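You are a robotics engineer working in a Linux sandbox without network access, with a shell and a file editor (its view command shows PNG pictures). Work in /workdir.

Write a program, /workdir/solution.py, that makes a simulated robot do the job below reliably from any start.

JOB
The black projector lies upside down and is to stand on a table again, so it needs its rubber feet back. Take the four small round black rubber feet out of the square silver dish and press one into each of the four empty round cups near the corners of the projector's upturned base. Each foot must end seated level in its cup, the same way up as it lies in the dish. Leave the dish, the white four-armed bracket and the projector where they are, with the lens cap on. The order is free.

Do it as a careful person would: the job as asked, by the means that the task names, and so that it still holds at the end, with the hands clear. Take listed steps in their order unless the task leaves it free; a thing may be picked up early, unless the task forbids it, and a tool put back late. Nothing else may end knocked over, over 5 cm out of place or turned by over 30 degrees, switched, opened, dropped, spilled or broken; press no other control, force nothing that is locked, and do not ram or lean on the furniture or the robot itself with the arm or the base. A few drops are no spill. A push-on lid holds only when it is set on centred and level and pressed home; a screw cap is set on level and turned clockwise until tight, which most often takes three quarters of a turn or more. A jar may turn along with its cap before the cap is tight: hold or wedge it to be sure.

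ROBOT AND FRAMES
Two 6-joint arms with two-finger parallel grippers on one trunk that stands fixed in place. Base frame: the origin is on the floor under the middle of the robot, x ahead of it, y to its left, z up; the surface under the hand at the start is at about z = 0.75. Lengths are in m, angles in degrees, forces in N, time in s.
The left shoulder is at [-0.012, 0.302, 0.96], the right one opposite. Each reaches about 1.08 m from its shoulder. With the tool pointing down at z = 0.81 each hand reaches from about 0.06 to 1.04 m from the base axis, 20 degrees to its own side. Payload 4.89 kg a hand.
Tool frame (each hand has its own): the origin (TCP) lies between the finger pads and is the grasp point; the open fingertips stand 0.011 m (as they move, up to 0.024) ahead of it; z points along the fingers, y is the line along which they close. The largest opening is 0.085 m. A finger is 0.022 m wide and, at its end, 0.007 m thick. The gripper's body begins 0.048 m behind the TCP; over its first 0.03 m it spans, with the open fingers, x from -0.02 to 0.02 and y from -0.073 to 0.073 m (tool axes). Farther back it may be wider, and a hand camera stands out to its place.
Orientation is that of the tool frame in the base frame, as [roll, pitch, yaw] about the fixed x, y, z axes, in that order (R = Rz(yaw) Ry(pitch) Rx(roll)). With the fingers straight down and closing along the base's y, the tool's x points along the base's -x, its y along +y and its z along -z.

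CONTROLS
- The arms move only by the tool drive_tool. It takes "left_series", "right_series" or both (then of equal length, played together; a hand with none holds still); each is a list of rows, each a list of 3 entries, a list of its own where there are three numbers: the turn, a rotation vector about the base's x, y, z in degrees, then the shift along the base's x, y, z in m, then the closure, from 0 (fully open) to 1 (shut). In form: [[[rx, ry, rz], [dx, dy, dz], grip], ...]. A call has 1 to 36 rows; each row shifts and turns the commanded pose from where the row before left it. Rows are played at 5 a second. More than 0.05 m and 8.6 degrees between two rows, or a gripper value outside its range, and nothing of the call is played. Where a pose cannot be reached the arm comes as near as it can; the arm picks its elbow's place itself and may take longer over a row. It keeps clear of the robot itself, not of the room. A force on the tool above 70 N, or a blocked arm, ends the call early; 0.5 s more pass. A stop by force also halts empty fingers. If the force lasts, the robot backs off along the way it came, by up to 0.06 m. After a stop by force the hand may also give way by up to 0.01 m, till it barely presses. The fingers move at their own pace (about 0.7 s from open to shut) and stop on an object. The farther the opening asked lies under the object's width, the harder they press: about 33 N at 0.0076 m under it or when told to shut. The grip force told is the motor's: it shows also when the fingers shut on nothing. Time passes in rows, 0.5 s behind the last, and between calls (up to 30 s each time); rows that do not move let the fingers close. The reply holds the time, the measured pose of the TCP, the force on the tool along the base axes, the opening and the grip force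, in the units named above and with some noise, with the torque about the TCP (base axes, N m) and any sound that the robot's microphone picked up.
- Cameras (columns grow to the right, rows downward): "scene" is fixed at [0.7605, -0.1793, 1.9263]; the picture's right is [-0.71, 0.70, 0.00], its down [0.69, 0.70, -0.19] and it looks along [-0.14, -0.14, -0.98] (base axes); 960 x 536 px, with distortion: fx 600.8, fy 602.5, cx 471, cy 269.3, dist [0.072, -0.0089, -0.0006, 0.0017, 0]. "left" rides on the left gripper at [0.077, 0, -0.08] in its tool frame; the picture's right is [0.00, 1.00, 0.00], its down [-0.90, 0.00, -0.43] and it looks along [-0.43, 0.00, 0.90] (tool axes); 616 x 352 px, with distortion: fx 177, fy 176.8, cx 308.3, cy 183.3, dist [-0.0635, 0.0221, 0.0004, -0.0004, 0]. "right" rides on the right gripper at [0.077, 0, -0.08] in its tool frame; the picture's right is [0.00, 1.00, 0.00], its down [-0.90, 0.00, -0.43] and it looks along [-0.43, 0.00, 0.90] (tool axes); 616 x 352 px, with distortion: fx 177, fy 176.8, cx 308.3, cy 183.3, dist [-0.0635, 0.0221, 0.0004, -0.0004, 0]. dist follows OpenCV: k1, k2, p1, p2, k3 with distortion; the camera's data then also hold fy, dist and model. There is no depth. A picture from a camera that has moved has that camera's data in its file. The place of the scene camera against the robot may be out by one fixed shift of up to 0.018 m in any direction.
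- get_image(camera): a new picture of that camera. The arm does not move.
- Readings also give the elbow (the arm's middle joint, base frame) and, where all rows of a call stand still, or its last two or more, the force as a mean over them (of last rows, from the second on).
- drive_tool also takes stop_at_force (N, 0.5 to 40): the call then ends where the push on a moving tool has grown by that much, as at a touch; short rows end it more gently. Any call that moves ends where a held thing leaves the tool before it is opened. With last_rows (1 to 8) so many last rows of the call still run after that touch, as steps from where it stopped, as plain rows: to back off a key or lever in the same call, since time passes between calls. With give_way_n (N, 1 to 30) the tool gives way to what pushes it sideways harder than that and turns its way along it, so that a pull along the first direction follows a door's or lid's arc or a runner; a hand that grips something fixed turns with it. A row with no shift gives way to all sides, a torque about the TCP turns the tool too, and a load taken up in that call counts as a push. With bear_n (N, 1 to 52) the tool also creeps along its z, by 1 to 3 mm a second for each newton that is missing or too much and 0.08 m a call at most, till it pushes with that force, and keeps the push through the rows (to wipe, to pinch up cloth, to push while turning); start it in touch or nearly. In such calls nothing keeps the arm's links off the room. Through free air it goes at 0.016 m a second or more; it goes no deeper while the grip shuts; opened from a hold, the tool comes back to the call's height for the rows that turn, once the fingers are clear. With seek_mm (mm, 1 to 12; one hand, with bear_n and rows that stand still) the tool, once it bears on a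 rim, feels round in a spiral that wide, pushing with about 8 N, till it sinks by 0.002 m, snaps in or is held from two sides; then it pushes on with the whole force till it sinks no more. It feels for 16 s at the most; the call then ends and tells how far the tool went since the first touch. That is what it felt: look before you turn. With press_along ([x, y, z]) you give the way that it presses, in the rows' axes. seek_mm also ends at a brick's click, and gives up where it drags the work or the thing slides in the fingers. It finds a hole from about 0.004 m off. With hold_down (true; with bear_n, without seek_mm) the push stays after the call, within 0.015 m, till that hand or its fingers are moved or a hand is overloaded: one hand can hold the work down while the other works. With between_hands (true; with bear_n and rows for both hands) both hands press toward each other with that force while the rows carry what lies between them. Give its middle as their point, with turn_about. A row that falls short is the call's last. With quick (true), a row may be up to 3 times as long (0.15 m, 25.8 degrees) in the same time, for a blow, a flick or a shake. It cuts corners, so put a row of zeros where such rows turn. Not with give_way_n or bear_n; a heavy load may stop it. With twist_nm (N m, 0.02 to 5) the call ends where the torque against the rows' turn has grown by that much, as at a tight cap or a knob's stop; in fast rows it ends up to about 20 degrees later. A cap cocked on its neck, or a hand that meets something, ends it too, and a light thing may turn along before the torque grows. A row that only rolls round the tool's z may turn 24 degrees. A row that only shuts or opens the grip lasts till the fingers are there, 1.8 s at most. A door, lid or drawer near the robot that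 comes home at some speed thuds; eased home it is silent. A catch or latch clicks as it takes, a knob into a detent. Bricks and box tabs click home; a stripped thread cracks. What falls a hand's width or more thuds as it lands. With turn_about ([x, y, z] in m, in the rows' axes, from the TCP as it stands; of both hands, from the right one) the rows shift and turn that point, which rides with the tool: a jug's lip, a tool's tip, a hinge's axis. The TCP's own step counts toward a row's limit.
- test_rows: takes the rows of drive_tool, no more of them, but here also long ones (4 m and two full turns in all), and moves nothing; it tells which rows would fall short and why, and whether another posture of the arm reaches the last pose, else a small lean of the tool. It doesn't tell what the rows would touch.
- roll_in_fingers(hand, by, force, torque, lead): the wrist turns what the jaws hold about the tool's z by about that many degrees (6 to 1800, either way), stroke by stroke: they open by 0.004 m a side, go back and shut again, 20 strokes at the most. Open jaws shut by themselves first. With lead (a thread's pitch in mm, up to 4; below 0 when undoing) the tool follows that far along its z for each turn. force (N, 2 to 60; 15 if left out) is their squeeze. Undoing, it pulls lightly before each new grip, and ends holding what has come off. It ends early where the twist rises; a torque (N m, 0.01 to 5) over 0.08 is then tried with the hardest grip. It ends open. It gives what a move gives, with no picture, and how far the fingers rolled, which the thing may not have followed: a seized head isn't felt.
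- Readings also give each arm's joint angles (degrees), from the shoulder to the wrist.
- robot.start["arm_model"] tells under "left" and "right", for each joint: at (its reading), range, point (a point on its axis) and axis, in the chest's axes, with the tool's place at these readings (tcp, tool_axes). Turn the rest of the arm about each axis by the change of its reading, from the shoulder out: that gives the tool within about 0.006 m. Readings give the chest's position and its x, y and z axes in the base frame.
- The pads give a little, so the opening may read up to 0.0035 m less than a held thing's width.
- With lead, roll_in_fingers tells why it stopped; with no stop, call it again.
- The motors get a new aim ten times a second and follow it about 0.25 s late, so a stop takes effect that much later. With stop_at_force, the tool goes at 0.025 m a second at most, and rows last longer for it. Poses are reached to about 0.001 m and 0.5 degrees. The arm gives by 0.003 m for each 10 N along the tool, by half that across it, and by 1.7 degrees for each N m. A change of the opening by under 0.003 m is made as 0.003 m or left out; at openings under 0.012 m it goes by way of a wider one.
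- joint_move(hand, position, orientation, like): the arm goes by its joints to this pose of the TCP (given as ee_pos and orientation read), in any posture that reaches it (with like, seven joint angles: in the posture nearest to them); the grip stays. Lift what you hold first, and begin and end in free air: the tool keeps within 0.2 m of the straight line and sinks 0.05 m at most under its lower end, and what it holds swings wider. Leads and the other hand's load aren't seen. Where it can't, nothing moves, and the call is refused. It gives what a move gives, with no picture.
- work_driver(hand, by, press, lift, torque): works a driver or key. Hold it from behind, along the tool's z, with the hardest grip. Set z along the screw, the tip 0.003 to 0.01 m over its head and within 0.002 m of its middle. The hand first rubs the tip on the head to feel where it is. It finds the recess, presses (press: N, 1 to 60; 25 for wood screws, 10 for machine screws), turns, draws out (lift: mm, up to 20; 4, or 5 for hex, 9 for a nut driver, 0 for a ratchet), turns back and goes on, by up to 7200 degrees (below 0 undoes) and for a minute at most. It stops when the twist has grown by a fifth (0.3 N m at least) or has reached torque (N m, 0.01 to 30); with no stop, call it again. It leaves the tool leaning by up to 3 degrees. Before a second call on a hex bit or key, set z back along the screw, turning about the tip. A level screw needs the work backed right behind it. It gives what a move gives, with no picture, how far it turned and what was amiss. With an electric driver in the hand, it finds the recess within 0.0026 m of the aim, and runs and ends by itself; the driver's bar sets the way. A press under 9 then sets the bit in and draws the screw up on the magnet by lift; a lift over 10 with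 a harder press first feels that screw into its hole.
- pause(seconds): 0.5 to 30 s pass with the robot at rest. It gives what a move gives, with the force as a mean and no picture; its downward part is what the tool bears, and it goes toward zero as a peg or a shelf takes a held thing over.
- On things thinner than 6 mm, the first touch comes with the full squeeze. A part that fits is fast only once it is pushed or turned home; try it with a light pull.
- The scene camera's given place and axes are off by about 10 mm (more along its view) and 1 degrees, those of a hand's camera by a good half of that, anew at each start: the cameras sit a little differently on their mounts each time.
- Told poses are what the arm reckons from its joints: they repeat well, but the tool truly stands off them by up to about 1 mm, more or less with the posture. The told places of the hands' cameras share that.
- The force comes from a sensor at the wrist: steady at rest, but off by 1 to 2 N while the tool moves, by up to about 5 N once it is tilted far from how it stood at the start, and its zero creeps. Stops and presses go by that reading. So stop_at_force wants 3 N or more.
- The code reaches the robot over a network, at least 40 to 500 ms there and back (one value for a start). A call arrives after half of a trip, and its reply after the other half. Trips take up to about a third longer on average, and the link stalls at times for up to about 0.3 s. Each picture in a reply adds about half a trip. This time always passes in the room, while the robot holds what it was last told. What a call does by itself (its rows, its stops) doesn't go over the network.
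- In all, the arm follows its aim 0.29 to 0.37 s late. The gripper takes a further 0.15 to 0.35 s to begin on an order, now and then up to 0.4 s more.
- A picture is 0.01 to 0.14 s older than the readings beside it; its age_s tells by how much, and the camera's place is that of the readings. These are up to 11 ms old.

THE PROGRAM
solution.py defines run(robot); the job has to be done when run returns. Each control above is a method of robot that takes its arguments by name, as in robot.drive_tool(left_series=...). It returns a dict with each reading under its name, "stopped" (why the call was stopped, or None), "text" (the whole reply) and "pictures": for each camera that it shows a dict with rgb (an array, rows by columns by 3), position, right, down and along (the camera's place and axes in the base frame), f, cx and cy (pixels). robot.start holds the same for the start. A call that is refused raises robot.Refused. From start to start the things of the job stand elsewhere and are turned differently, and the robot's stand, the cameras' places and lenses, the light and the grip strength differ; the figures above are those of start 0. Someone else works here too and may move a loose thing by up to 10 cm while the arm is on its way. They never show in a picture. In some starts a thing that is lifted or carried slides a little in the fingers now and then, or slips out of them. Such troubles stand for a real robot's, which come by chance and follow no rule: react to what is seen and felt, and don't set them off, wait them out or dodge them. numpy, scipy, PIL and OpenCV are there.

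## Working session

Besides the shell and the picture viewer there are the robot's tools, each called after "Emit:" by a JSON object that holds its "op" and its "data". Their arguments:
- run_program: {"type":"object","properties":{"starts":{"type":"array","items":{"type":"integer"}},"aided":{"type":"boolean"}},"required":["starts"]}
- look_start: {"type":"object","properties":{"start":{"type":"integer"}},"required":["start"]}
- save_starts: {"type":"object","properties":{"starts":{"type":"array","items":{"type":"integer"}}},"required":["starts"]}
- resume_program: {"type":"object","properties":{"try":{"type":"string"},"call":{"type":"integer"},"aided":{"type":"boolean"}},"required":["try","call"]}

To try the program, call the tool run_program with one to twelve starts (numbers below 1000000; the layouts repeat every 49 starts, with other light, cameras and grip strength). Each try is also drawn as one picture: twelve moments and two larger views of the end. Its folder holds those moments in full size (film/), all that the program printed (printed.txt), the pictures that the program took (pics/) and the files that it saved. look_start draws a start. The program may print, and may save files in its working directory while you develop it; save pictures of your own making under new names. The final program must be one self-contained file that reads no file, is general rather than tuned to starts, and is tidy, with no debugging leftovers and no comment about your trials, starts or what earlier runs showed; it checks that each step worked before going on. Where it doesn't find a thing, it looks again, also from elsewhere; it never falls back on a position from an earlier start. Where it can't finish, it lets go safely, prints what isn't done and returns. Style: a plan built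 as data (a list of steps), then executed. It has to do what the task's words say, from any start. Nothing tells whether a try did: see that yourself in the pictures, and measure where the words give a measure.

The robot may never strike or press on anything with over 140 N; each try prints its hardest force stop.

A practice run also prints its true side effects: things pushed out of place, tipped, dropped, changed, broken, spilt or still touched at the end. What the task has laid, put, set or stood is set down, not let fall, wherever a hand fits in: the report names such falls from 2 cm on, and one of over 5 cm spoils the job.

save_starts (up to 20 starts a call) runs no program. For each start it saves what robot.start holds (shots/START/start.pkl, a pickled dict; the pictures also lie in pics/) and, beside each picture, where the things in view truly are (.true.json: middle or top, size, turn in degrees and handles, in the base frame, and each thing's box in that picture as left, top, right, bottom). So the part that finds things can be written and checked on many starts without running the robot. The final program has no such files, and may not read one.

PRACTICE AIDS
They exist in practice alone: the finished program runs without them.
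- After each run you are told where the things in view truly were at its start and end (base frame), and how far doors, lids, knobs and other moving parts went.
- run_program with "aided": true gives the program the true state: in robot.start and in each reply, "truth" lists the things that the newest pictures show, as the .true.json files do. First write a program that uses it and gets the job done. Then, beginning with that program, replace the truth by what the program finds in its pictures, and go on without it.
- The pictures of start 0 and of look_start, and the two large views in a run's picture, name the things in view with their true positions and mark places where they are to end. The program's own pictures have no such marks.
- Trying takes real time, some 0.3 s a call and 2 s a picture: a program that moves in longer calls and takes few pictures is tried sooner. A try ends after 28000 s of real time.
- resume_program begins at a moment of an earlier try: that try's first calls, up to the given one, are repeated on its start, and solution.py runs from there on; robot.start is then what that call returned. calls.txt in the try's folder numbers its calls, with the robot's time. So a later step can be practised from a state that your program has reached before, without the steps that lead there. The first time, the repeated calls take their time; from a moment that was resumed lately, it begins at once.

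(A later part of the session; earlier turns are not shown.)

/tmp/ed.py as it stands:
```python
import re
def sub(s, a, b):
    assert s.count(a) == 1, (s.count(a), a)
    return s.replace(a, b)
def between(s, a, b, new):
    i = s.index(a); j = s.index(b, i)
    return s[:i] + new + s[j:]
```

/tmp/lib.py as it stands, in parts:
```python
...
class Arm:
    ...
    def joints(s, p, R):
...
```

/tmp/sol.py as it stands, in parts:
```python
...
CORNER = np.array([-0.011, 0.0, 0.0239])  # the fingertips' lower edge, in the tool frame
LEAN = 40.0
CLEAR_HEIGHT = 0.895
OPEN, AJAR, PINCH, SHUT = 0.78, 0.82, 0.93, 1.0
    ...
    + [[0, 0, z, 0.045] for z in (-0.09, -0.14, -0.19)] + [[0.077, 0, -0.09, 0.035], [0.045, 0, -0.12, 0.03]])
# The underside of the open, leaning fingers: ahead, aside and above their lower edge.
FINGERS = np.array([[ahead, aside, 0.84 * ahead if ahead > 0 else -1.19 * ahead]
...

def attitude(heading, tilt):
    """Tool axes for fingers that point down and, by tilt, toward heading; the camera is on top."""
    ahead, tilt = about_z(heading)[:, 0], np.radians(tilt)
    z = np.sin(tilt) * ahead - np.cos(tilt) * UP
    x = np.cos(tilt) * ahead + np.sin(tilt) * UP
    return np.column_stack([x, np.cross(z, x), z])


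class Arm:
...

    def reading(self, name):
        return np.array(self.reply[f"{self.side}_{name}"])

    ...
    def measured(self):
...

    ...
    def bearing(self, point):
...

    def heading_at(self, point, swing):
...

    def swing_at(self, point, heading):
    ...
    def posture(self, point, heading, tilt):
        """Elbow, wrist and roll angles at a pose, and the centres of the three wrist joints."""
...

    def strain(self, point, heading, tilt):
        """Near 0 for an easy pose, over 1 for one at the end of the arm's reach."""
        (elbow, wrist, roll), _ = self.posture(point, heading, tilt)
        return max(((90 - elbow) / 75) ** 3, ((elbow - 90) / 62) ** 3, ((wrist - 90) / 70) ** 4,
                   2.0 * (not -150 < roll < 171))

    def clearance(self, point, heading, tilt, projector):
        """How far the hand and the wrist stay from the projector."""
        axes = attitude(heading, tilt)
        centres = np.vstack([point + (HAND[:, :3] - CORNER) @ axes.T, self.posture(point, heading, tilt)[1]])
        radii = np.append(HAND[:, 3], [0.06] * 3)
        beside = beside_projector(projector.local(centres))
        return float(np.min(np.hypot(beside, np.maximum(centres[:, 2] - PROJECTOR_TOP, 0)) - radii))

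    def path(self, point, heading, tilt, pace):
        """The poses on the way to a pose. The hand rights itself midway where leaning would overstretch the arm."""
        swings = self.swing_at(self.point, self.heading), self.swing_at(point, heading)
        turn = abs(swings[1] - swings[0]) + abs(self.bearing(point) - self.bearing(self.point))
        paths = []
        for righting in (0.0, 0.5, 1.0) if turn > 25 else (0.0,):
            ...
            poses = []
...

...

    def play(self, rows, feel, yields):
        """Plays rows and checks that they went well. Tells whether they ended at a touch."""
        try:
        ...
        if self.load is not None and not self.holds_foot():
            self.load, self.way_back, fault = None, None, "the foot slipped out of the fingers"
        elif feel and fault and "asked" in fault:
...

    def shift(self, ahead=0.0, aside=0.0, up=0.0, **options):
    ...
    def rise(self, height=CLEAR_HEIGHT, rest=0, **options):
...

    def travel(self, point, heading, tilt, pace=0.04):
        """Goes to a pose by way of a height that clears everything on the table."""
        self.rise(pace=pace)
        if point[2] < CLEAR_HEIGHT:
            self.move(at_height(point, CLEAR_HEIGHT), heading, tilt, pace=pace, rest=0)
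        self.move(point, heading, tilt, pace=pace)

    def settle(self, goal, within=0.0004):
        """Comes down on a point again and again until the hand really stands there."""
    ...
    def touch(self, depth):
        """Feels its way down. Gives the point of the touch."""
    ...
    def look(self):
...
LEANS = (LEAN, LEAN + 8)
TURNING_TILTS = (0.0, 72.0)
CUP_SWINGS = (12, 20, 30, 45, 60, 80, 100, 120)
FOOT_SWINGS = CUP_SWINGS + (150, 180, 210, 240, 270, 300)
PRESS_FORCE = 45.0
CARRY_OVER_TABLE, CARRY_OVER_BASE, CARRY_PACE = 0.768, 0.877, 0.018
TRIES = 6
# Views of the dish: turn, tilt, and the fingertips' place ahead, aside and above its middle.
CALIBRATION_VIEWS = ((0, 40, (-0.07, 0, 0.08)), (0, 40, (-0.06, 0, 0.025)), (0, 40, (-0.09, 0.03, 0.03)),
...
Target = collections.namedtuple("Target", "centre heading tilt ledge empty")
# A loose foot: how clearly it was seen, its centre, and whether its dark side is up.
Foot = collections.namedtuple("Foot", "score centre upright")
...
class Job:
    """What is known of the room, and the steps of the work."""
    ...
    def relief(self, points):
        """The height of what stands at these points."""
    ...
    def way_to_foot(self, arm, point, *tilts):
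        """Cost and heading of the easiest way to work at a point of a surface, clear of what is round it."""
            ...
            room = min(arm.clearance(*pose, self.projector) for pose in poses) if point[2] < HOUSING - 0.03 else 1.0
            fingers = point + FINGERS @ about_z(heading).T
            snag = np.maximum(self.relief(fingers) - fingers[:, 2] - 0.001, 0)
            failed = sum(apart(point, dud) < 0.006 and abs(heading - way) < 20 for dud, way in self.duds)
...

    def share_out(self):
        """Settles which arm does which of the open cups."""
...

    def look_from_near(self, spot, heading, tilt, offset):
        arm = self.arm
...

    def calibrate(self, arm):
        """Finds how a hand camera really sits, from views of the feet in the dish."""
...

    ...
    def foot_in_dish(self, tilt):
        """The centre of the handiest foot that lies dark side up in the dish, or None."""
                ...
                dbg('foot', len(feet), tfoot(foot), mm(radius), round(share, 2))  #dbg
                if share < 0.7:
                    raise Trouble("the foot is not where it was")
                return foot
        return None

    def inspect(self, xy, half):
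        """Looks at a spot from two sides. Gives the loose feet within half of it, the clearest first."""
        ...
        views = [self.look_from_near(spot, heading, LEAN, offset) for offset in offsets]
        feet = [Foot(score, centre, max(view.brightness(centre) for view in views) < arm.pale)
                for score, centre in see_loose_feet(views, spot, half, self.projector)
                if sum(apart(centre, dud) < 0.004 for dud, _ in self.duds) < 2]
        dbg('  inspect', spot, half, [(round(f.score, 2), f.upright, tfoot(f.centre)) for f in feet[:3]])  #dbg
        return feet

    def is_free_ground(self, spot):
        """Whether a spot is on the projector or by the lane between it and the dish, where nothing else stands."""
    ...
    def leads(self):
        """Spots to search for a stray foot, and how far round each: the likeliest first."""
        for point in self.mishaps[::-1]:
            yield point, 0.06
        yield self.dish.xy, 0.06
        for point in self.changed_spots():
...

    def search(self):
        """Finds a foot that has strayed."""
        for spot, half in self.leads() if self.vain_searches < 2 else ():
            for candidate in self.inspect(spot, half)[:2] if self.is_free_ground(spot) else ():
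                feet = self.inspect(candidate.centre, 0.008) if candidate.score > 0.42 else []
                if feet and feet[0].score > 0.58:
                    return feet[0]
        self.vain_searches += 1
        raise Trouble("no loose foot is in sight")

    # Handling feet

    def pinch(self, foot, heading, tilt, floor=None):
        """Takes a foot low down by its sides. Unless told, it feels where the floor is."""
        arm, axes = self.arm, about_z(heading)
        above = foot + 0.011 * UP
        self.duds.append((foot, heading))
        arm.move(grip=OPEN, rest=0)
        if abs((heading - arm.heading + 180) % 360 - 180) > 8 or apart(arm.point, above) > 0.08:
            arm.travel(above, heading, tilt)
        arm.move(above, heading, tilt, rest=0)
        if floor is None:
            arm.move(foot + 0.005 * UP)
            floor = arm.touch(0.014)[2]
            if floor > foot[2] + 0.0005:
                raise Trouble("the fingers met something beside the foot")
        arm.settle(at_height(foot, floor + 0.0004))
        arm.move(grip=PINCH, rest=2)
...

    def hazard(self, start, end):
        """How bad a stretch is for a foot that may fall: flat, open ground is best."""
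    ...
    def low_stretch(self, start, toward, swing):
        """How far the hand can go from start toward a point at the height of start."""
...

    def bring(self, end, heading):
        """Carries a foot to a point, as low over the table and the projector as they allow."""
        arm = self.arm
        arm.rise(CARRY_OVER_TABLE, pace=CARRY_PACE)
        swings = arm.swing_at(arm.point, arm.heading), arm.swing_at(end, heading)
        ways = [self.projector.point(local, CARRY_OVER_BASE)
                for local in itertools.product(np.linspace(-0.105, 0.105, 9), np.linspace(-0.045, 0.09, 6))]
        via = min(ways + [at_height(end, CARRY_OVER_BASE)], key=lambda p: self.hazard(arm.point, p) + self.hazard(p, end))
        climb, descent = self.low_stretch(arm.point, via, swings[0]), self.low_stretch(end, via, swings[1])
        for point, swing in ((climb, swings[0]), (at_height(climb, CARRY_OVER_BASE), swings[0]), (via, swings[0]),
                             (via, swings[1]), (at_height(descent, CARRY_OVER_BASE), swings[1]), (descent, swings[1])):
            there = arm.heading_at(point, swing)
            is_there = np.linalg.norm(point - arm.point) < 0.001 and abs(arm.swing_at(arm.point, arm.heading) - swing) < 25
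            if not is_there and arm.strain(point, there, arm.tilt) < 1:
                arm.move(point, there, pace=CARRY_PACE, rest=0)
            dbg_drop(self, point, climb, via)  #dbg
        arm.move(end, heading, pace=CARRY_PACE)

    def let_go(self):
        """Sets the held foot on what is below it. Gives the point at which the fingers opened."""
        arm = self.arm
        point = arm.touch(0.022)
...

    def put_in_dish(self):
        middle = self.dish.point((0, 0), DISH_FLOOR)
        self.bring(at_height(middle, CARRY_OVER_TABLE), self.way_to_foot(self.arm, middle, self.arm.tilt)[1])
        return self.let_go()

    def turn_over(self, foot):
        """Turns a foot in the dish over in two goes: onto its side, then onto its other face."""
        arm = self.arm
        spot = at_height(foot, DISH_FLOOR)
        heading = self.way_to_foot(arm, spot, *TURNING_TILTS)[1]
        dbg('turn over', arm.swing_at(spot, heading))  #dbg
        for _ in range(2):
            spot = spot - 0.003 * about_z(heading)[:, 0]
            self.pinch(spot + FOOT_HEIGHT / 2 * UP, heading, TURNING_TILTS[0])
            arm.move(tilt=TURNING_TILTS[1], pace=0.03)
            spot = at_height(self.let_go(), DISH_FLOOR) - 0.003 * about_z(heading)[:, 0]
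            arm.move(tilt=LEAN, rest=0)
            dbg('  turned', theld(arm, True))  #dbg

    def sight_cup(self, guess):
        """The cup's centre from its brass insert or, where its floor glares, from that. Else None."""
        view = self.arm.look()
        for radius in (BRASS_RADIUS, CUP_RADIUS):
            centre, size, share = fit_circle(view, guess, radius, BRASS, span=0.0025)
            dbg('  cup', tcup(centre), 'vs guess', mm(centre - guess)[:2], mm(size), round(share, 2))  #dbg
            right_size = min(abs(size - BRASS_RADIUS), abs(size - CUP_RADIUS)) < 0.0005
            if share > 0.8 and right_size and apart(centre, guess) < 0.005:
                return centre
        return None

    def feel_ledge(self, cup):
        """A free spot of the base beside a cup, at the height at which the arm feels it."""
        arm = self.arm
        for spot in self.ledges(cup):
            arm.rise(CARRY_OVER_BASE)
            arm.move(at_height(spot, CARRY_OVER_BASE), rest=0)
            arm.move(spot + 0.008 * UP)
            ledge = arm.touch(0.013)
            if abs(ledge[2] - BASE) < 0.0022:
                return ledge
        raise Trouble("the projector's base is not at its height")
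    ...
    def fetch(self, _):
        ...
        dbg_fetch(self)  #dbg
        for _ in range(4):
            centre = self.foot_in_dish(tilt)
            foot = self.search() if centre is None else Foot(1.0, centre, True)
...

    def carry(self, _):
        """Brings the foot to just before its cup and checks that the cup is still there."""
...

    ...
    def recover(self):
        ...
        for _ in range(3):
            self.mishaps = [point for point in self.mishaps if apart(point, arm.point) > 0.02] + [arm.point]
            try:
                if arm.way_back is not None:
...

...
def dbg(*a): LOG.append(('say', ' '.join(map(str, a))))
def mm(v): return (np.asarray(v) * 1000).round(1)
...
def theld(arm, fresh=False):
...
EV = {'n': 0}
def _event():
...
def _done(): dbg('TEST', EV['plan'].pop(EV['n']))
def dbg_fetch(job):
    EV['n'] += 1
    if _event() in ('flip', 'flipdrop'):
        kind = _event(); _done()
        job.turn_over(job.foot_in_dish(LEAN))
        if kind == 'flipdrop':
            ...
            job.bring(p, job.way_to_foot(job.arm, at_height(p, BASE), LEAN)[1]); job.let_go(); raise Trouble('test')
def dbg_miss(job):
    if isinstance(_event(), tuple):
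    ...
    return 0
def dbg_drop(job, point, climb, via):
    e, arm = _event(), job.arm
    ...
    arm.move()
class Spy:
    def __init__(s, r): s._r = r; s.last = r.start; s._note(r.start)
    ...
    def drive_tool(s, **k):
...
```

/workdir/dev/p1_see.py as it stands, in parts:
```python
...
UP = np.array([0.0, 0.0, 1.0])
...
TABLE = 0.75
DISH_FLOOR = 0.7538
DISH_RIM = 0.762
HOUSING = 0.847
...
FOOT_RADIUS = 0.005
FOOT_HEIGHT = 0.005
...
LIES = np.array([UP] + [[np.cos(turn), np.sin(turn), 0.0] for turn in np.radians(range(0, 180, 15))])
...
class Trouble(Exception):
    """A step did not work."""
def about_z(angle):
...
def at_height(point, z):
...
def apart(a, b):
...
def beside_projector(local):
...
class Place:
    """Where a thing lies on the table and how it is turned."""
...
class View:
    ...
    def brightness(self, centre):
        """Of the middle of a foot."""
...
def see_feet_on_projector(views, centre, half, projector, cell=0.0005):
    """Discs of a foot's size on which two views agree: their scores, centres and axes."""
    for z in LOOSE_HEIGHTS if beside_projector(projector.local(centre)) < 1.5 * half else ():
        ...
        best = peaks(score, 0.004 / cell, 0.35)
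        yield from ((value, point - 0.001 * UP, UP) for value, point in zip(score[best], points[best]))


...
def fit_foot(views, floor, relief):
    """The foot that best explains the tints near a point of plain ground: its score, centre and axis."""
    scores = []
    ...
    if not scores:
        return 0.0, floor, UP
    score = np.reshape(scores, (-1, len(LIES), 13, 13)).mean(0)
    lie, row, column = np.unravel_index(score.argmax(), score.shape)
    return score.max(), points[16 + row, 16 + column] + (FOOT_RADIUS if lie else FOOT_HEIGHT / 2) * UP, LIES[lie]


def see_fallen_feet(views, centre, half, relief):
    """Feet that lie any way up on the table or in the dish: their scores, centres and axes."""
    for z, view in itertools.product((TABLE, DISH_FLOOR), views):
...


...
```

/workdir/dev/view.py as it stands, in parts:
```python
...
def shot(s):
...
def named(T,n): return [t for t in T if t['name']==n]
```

View /tmp/v.png

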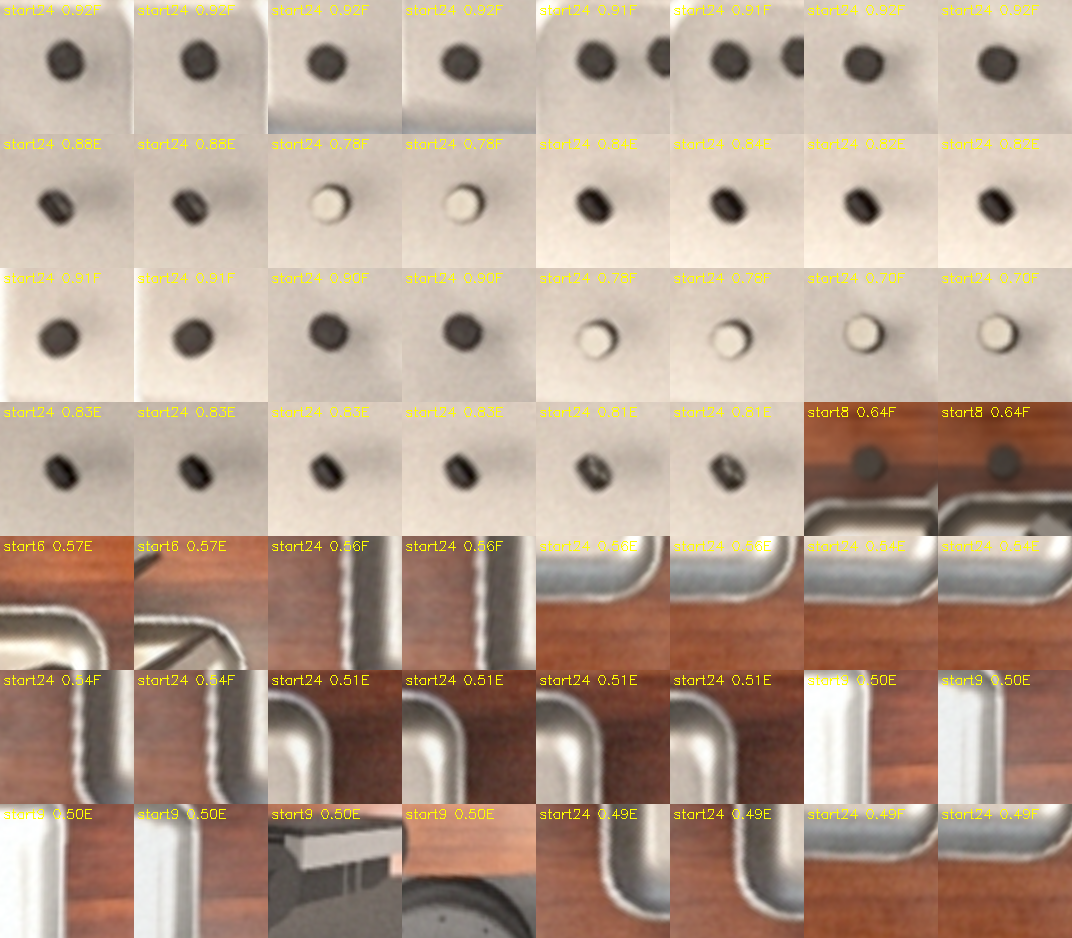

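```bash
cd /workdir; cat > /tmp/e1.py <<'E'
exec(open('/tmp/ed.py').read())
p='/workdir/dev/p1_see.py'; s=open(p).read()
s=sub(s,'''    lie, row, column = np.unravel_index(score.argmax(), score.shape)
    return score.max(), points[16 + row, 16 + column] + (FOOT_RADIUS if lie else FOOT_HEIGHT / 2) * UP, LIES[lie]
''','''    _, row, column = np.unravel_index(score.argmax(), score.shape)
    return score.max(), points[16 + row, 16 + column] + FOOT_HEIGHT / 2 * UP, LIES[1 + score[1:].max((1, 2)).argmax()]
''')
s=sub(s,'''of plain ground: its score, centre and axis."""''','''of plain ground.

    Gives its score, its centre, and the axis that it has if it stands on its edge.
    """''')
s=sub(s,"        return 0.0, floor, UP\n","        return 0.0, floor, None\n")
s=sub(s,"(value, point - 0.001 * UP, UP)","(value, point - 0.001 * UP, None)")
s=sub(s,'''on which two views agree: their scores, centres and axes."""''','''on which two views agree, in the form that fit_foot gives."""''')
s=sub(s,'''in the dish: their scores, centres and axes."""''','''in the dish, as fit_foot gives them."""''')
open(p,'w').write(s)

p='/workdir/dev/p2_arm.py'; s=open(p).read()
s=between(s,"# The underside of the open","\n\ndef attitude",'''# The ends and the backs of the open fingers, in the tool frame from their lower edge.
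FINGERS = np.array([[max(along, 0), side * y, min(along, 0)] for along in np.arange(-0.028, 0.022, 0.004)
                    for side in (-1, 1) for y in (0.006, 0.011, 0.016)])
''')
s=between(s,"    def strain(","    def clearance(",'''    def strain(self, point, heading, tilt):
        """Near 0 for an easy pose, over 1 for one at the end of the arm's reach or with its wrist on the table."""
        (elbow, wrist, roll), joints = self.posture(point, heading, tilt)
        return max(((90 - elbow) / 75) ** 3, ((elbow - 90) / 62) ** 3, ((wrist - 90) / 70) ** 4,
                   2.0 * (not -150 < roll < 171 or joints[:, 2].min() < TABLE + 0.08))

''')
s=between(s,"    def path(","    def play(",'''    def path(self, start, end, pace):
        """The poses between two poses. The hand rights itself midway where leaning would overstretch the arm."""
        points, _, tilts = zip(start, end)
        swings = [self.swing_at(point, heading) for point, heading, _ in (start, end)]
        turn = abs(swings[1] - swings[0]) + abs(self.bearing(points[1]) - self.bearing(points[0]))
        paths = []
        for righting in (0.0, 0.5, 1.0) if turn > 25 else (0.0,):
            lean = abs(tilts[1] - tilts[0]) + 4 * righting * max(tilts)
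            count = int(np.ceil(max(1, np.linalg.norm(points[1] - points[0]) / pace - 1e-6,
                                    np.hypot(turn, lean) / min(6.0, 200 * pace))))
            poses = []
            for part in np.arange(1, count + 1) / count:
                point, swing, tilt = (first + part * (last - first) for first, last in (points, swings, tilts))
                poses.append((point, self.heading_at(point, swing), tilt * (1 - righting * min(1, 4 * part, 4 - 4 * part))))
            paths.append(poses)
        return min(paths, key=lambda poses: max(0.9, *(self.strain(*pose) for pose in poses)))

    def move(self, point=None, heading=None, tilt=None, grip=None, **options):
        """Goes straight to a pose. What is left out stays as it is."""
        self.grip = self.grip if grip is None else grip
        if self.grip < PINCH:
            self.load = None
        return self.follow([[old if new is None else new for old, new in zip(self.pose, (point, heading, tilt))]], **options)

    def follow(self, stops, pace=0.04, rest=1, feel=False, yields=False):
        """Goes through poses without a halt. With feel it stops at a touch and tells whether there was one."""
        start, poses = self.point, []
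        self.way_back, self.parked = self.pose, False
        for first, last in zip([self.pose, *stops], stops):
            poses += self.path(first, last, pace)
        poses += poses[-1:] * rest
        for first in range(0, len(poses), 36):
            rows = []
            for there, self.heading, self.tilt in poses[first:first + 36]:
                axes = attitude(self.heading, self.tilt)
                rows.append([Rotation.from_matrix(axes @ self.axes.T).as_rotvec(degrees=True).round(6).tolist(),
                             (there - self.point - (axes - self.axes) @ CORNER).round(8).tolist(), self.grip])
                self.point, self.axes = there, axes
            if self.play(rows, feel, yields):
                way = (self.point - start) / np.linalg.norm(self.point - start)
                self.point = start + way * ((self.measured() - start) @ way)
                break
        else:
            feel = False
        self.way_back = None
        return feel

''')
s=sub(s,'''    def reading(self, name):''','''    @property
    def pose(self):
        return self.point, self.heading, self.tilt

    def reading(self, name):''')
s=sub(s,"self.load, self.way_back, fault = None, None, \"the foot slipped out of the fingers\"","self.load, self.way_back, fault = None, None, \"the foot slipped out of the fingers\"")
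s=sub(s,'''    def travel(self, point, heading, tilt, pace=0.04):
        """Goes to a pose by way of a height that clears everything on the table."""
        self.rise(pace=pace)
        if point[2] < CLEAR_HEIGHT:
            self.move(at_height(point, CLEAR_HEIGHT), heading, tilt, pace=pace, rest=0)
        self.move(point, heading, tilt, pace=pace)
''','''    def travel(self, point, heading, tilt):
        """Goes to a pose by way of a height that clears everything on the table."""
        self.rise()
        if point[2] < CLEAR_HEIGHT:
            self.move(at_height(point, CLEAR_HEIGHT), heading, tilt, rest=0)
        self.move(point, heading, tilt)
''')
open(p,'w').write(s)

p='/workdir/dev/p3_job.py'; s=open(p).read()
s=sub(s,"TURNING_TILTS = (0.0, 72.0)\n","STEEP_TILTS = (20.0, 5.0)\nTURNING_TILTS = (69.0, -8.0)\n")
s=sub(s,"CARRY_OVER_TABLE, CARRY_OVER_BASE, CARRY_PACE = 0.768, 0.877, 0.018\nTRIES = 6\n","CARRY_OVER_TABLE, CARRY_OVER_BASE = 0.768, 0.877\nCARRY_PACE, CLIMB_PACE = 0.018, 0.035\nCLEARLY_SEEN, DOUBTFULLY_SEEN = 0.6, 0.42\nTRIES = 10\n")
s=between(s,"# A loose foot:","Step =",'''# A loose foot: how clearly it was seen, its centre, its axis should it stand on edge, and whether its top is dark.
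Foot = collections.namedtuple("Foot", "score centre axis upright")
''')
s=sub(s,"            fingers = point + FINGERS @ about_z(heading).T\n","            fingers = point + FINGERS @ attitude(heading, tilts[0]).T\n")
s=between(s,"    def look_from_near(","    def calibrate(",'''    def is_near_and_clear(self, point, heading, tilt):
        """Whether the hand can go straight to a pose, without a wide swing and clear of dish and projector."""
        arm = self.arm
        return abs(arm.swing_at(point, heading) - arm.swing_at(arm.point, arm.heading)) < 100 and all(
            pose[0][2] > DISH_RIM + 0.003 and arm.clearance(*pose, self.projector) > 0.01 and arm.strain(*pose) < 1.2
            for pose in arm.path(arm.pose, (point, heading, tilt), 0.015))

    def approach(self, *pose):
        (self.arm.move if self.is_near_and_clear(*pose) else self.arm.travel)(*pose)

    def look_from_near(self, spot, heading, tilt, offset):
        point = spot + about_z(heading) @ offset
        while point[2] < CLEAR_HEIGHT and self.arm.clearance(point, heading, tilt, self.projector) < 0.012:
            point[2] += 0.01
        self.approach(point, heading, tilt)
        return self.arm.look()

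''')
s=sub(s,'''                if share < 0.7:
                    raise Trouble("the foot is not where it was")
                return foot
''','''                if share > 0.8 and abs(radius / FOOT_RADIUS - 1) < 0.15:
                    return foot
''')
s=between(s,"        feet = [Foot(score, centre, max(","        dbg('  inspect'",'''        found = [*see_feet_on_projector(views, spot, half, self.projector), *see_fallen_feet(views, spot, half, self.relief)]
        feet = []
        for score, centre, axis in sorted(found, key=lambda foot: -foot[0]):
            is_new = all(apart(centre, other.centre) > 0.008 for other in feet)
            if is_new and score > DOUBTFULLY_SEEN and sum(apart(centre, dud) < 0.004 for dud, _ in self.duds) < 3:
                top = centre + (0.001 if axis is None else FOOT_HEIGHT / 2) * UP
                feet.append(Foot(score, centre, axis, max(view.brightness(top) for view in views) < arm.pale))
''')
s=between(s,"    def search(self):","    # Handling feet",'''    def search(self):
        """Finds a foot that has strayed. A doubtful find counts only when there is no clear one anywhere."""
        examined, feet = [], []
        for spot, half in self.leads() if self.vain_searches < 2 else ():
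            for candidate in self.inspect(spot, half)[:2] if self.is_free_ground(spot) else ():
                if all(apart(candidate.centre, other) > 0.005 for other in examined):
                    examined.append(candidate.centre)
                    feet += self.inspect(candidate.centre, 0.008)[:1]
                    if feet and feet[-1].score > CLEARLY_SEEN:
                        return feet[-1]
        if not feet:
            self.vain_searches += 1
            raise Trouble("no loose foot is in sight")
        return max(feet, key=lambda foot: foot.score)

''')
s=between(s,"    def pinch(","        if floor is None:",'''    def pinch(self, foot, heading, tilt, floor=None):
        """Takes a foot low down by its sides. Unless told, it feels where the floor is."""
        arm, axes = self.arm, about_z(heading)
        aim = foot - axes[:, 0] * 0.002 * np.tan(np.radians(45 - tilt))
        self.duds.append((foot, heading))
        arm.move(grip=OPEN, rest=0)
        self.approach(aim + 0.014 * UP, heading, tilt)
''')
s=sub(s,"            arm.move(foot + 0.005 * UP)\n","            arm.move(aim + 0.005 * UP)\n")
s=sub(s,"if floor > foot[2] + 0.0005:","if floor > foot[2] - 0.0003:")
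s=sub(s,"arm.settle(at_height(foot, floor + 0.0004))","arm.settle(at_height(aim, floor + 0.0004))")
s=between(s,"    def bring(","    def let_go(",'''    def bring(self, end, heading):
        """Carries a foot to a point, as low over the table and the projector as they allow."""
        arm = self.arm
        arm.rise(CARRY_OVER_TABLE, pace=CARRY_PACE)
        if end[2] > HOUSING or not self.is_near_and_clear(end, heading, arm.tilt):
            first, last = arm.swing_at(arm.point, arm.heading), arm.swing_at(end, heading)
            ways = [self.projector.point(local, CARRY_OVER_BASE)
                    for local in itertools.product(np.linspace(-0.105, 0.105, 9), np.linspace(-0.045, 0.09, 6))]
            via = min(ways + [at_height(end, CARRY_OVER_BASE)], key=lambda p: self.hazard(arm.point, p) + self.hazard(p, end))
            climb, descent = self.low_stretch(arm.point, via, first), self.low_stretch(end, via, last)
            for swing, points in ((first, [climb]), (first, [at_height(climb, CARRY_OVER_BASE + 0.003), via]),
                                  (last, [via]), (last, [at_height(descent, CARRY_OVER_BASE + 0.003), descent])):
                poses = [(point, arm.heading_at(point, swing), arm.tilt) for point in points]
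                poses = [pose for pose in poses if arm.strain(*pose) < 1.2]
                is_wide_turn = abs(arm.swing_at(arm.point, arm.heading) - swing) > 25
                if poses and (is_wide_turn or np.linalg.norm(poses[-1][0] - arm.point) > 0.001):
                    arm.follow(poses, CLIMB_PACE if abs(points[-1][2] - arm.point[2]) > 0.05 else CARRY_PACE, rest=0)
                dbg_drop(self, points, climb, via)  #dbg
        arm.move(end, heading, pace=CARRY_PACE)

''')
s=between(s,"    def put_in_dish(","    def sight_cup(",'''    def put_in_dish(self):
        """Gives where the foot then lies."""
        arm, middle = self.arm, self.dish.point((0, 0), CARRY_OVER_TABLE)
        heading = arm.heading_at(middle, arm.swing_at(arm.point, arm.heading))
        if arm.clearance(at_height(middle, DISH_FLOOR), heading, arm.tilt, self.projector) < 0.015 or arm.strain(middle, heading, arm.tilt) > 1:
            heading = self.way_to_foot(arm, at_height(middle, DISH_FLOOR), arm.tilt)[1]
        self.bring(middle, heading)
        offset = about_z(heading) @ arm.load
        return self.let_go() + offset

    def lies_flat(self, foot):
        """Touches a foot from above. One that stands on its edge is tipped over, away from any wall."""
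        arm, floor = self.arm, at_height(foot.centre, foot.centre[2] - FOOT_HEIGHT / 2)
        _, heading, tilt = min(self.way_to_foot(arm, floor, tilt) + (tilt,) for tilt in (LEAN, *STEEP_TILTS))
        arm.move(grip=SHUT, rest=0)
        self.approach(floor + 0.018 * UP, heading, tilt)
        height = arm.touch(0.022)[2] - floor[2]
        dbg('  lies', mm(height), tilt, theld(arm, True), foot.axis)  #dbg
        if abs(height - FOOT_HEIGHT) > 0.0025:
            self.duds += [(foot.centre, heading)] * (1 if height > FOOT_HEIGHT else 3)
        if height > 1.5 * FOOT_HEIGHT:
            way = min((foot.axis, -foot.axis), key=lambda axis: self.relief(floor + 0.015 * axis))
            arm.move(arm.point + 0.009 * way, pace=0.003, yields=True)
        arm.shift(up=0.014, pace=0.007, rest=0)
        return abs(height - FOOT_HEIGHT) <= 0.0025

    def turn_over(self, foot):
        """Turns a foot in the dish over in two goes: onto its edge, then onto its other face."""
        arm, foot = self.arm, at_height(foot, DISH_FLOOR + FOOT_HEIGHT / 2)
        cost, heading = self.way_to_foot(arm, at_height(foot, DISH_FLOOR), *TURNING_TILTS)
        dbg('turn over', round(cost, 2), arm.swing_at(foot, heading))  #dbg
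        if cost > 1.5:
            raise Trouble("there is no room to turn the foot over")
        for _ in range(2):
            self.pinch(foot, heading, TURNING_TILTS[0])
            arm.move(self.dish.point((0, 0), CARRY_OVER_TABLE + 0.002) - 0.004 * about_z(heading)[:, 0], tilt=TURNING_TILTS[1], pace=0.03)
            foot = at_height(self.let_go(), foot[2]) + 0.003 * about_z(heading)[:, 0]
            dbg('  turned', theld(arm, True))  #dbg
        arm.move(tilt=LEAN, rest=0)

    def take_stray(self, tilt):
        """Takes up a stray foot if it is fit to be carried as it lies. Else it is brought nearer to that."""
        arm, foot = self.arm, self.search()
        self.mishaps.append(foot.centre)
        if foot.axis is not None and not self.lies_flat(foot):
            return False
        centre = foot.centre
        if foot.upright or apart(centre, self.dish.xy) > 0.012:
            floor = at_height(centre, centre[2] - FOOT_HEIGHT / 2)
            ways = [self.way_to_foot(arm, floor, lean) + (lean,) for lean in (tilt, *STEEP_TILTS)]
            _, heading, lean = min(ways, key=lambda way: way[0] + 0.3 * (way[2] != tilt))
            self.pinch(centre, heading, lean)
            if foot.upright and lean == tilt:
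                return True
            centre = self.put_in_dish()
            self.mishaps.append(centre)
        if not foot.upright:
            self.turn_over(centre)
        return False

''')
s=between(s,"        for _ in range(4):\n            centre = self.foot_in_dish","    def carry(",'''        for _ in range(5):
            foot = self.foot_in_dish(tilt)
            if foot is not None:
                self.pinch(foot, self.way_to_foot(arm, at_height(foot, DISH_FLOOR), tilt)[1], tilt)
            if foot is not None or self.take_stray(tilt):
                return
        raise Trouble("no foot could be got dark side up")

''')
s=sub(s,'''        for point in self.mishaps[::-1]:
            yield point, 0.06
''','''        for index, point in reversed(list(enumerate(self.mishaps))):
            if all(apart(point, later) > 0.025 for later in self.mishaps[index + 1:]):
                yield point, 0.06
''')
s=sub(s,"            self.mishaps = [point for point in self.mishaps if apart(point, arm.point) > 0.02] + [arm.point]\n","            self.mishaps.append(arm.point)\n")
open(p,'w').write(s)

p='/workdir/dev/hook.py'; s=open(p).read()
s=between(s,"def dbg_fetch(","def dbg_miss(",'''def dbg_fetch(job):
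    EV['n'] += 1
    if _event() == 'flip':
        _done(); job.turn_over(job.foot_in_dish(LEAN))
''')
s=between(s,"def dbg_drop(","class Spy",'''def dbg_drop(job, points, climb, via):
    e, arm = _event(), job.arm
    if not isinstance(e, str) or points[0] is not climb or arm.point[2] > 0.8: return
    top = at_height(climb, CARRY_OVER_BASE); h = lambda p: arm.heading_at(p, arm.swing_at(arm.point, arm.heading))
    if e in ('high', 'edge', 'via'): arm.move(top)
    if e == 'mid': arm.move(at_height(climb, 0.82))
    if e == 'edge':
        for p in np.linspace(top, via, 60):
            if beside_projector(job.projector.local(p)) == 0: break
        arm.move(p, h(p))
    if e == 'via': arm.move(via, h(via))
    _done()
    job.robot.drive_tool(**{arm.side + '_series': [[[0, 0, 0], [0, 0, 0], g] for g in (OPEN, OPEN, OPEN, PINCH, PINCH)]})
    arm.move()
''')
open(p,'w').write(s)
E
python3 /tmp/e1.py; cp dev/tests.py dev/tests_flip.py; cat > dev/tests.py <<'E'
TESTS = {1: {1: 'high', 2: 'high', 3: 'edge'}, 2: {1: 'high', 2: 'edge', 3: 'mid'}, 3: {1: 'high', 2: 'high', 3: 'edge'},
         4: {1: 'high', 2: 'edge', 3: 'mid'}, 14: {1: 'high', 2: 'high', 4: 'flip'}, 13: {1: 'high', 2: 'edge', 4: 'flip'}}
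E
dev/build.sh dev; cat > /tmp/a.py <<'E'
import sys; sys.path[:0]=['/tmp','/workdir/dev']
from sol import *; from view import shot,named
out=[]
for s in range(40):
    S,T=shot(s); pr=named(T,'projector')[0]; d=named(T,'screw dish')[0]
    class R: start=S
    j=Job(R); j.projector=Place(pr['centre'],pr['yaw']); j.dish=Place(d['centre'],0); j.share_out()
    m=j.dish.point((0,0),DISH_FLOOR); o=[]
    for a in set(j.shares.values()):
        c,h=j.way_to_foot(a,m,*TURNING_TILTS); o.append(f'{a.side[0]}{a.swing_at(m,h):.0f}:{c:.1f}')
    out.append(f'{s}='+'/'.join(o))
print(' '.join(out))
E
python3 /tmp/a.py
```

```text
1364 ../solution.py
0=r150:0.7 1=l240:1.0 2=r240:0.5/l240:0.5 3=r240:1.1 4=r150:0.7 5=l240:0.5 6=r100:0.4/l60:1.0 7=l120:0.5 8=r240:0.5 9=l240:1.2 10=l240:0.5 11=l240:0.5 12=l180:1.9 13=l240:2.0 14=l270:1.1 15=l240:0.9 16=l100:2.7/r240:3.1 17=l240:1.0 18=l240:0.5 19=l240:0.5 20=l240:0.9 21=l240:0.5 22=l240:1.0 23=l240:1.1 24=l60:1.0 25=l240:1.6 26=r100:0.3 27=l240:0.5 28=l240:0.5 29=l240:0.5 30=r120:1.3 31=r100:0.3 32=l240:1.6 33=l240:0.5/r100:0.4 34=r240:0.5 35=l60:1.0 36=l120:1.3 37=r80:0.6/l60:1.0 38=l60:2.1 39=r100:1.2
```

```bash
cd /workdir; ls; wc -l dev/p*.py; ls runs | tail -5; cat dev/build.sh; cat dev/tests.py | head -80
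```

```text
__pycache__
dev
pics
runs
shots
solution.py
start0
   382 dev/p1_see.py
   233 dev/p1_v2.py
   222 dev/p2_arm.py
   171 dev/p2_v2.py
   223 dev/p2_v3.py
   670 dev/p3_job.py
   300 dev/p3_v1.py
   354 dev/p3_v2.py
   585 dev/p3_v3.py
  3140 total
020_start37
021_start24
021_start35
022_start24
022_start35
#!/bin/bash
# build.sh dev | final
cd /workdir/dev
if [ "$1" = final ]; then cat p1_see.py p2_arm.py p3_job.py | grep -v '#dbg$' > ../solution.py
else cat p1_see.py p2_arm.py p3_job.py keys.py tests.py hook.py > ../solution.py; fi
cat p1_see.py p2_arm.py p3_job.py keys.py tests.py hook.py > /tmp/sol.py
python3 -m py_compile ../solution.py && wc -l ../solution.py
TESTS = {1: {1: 'high', 2: 'high', 3: 'edge'}, 2: {1: 'high', 2: 'edge', 3: 'mid'}, 3: {1: 'high', 2: 'high', 3: 'edge'},
         4: {1: 'high', 2: 'edge', 3: 'mid'}, 14: {1: 'high', 2: 'high', 4: 'flip'}, 13: {1: 'high', 2: 'edge', 4: 'flip'}}
```

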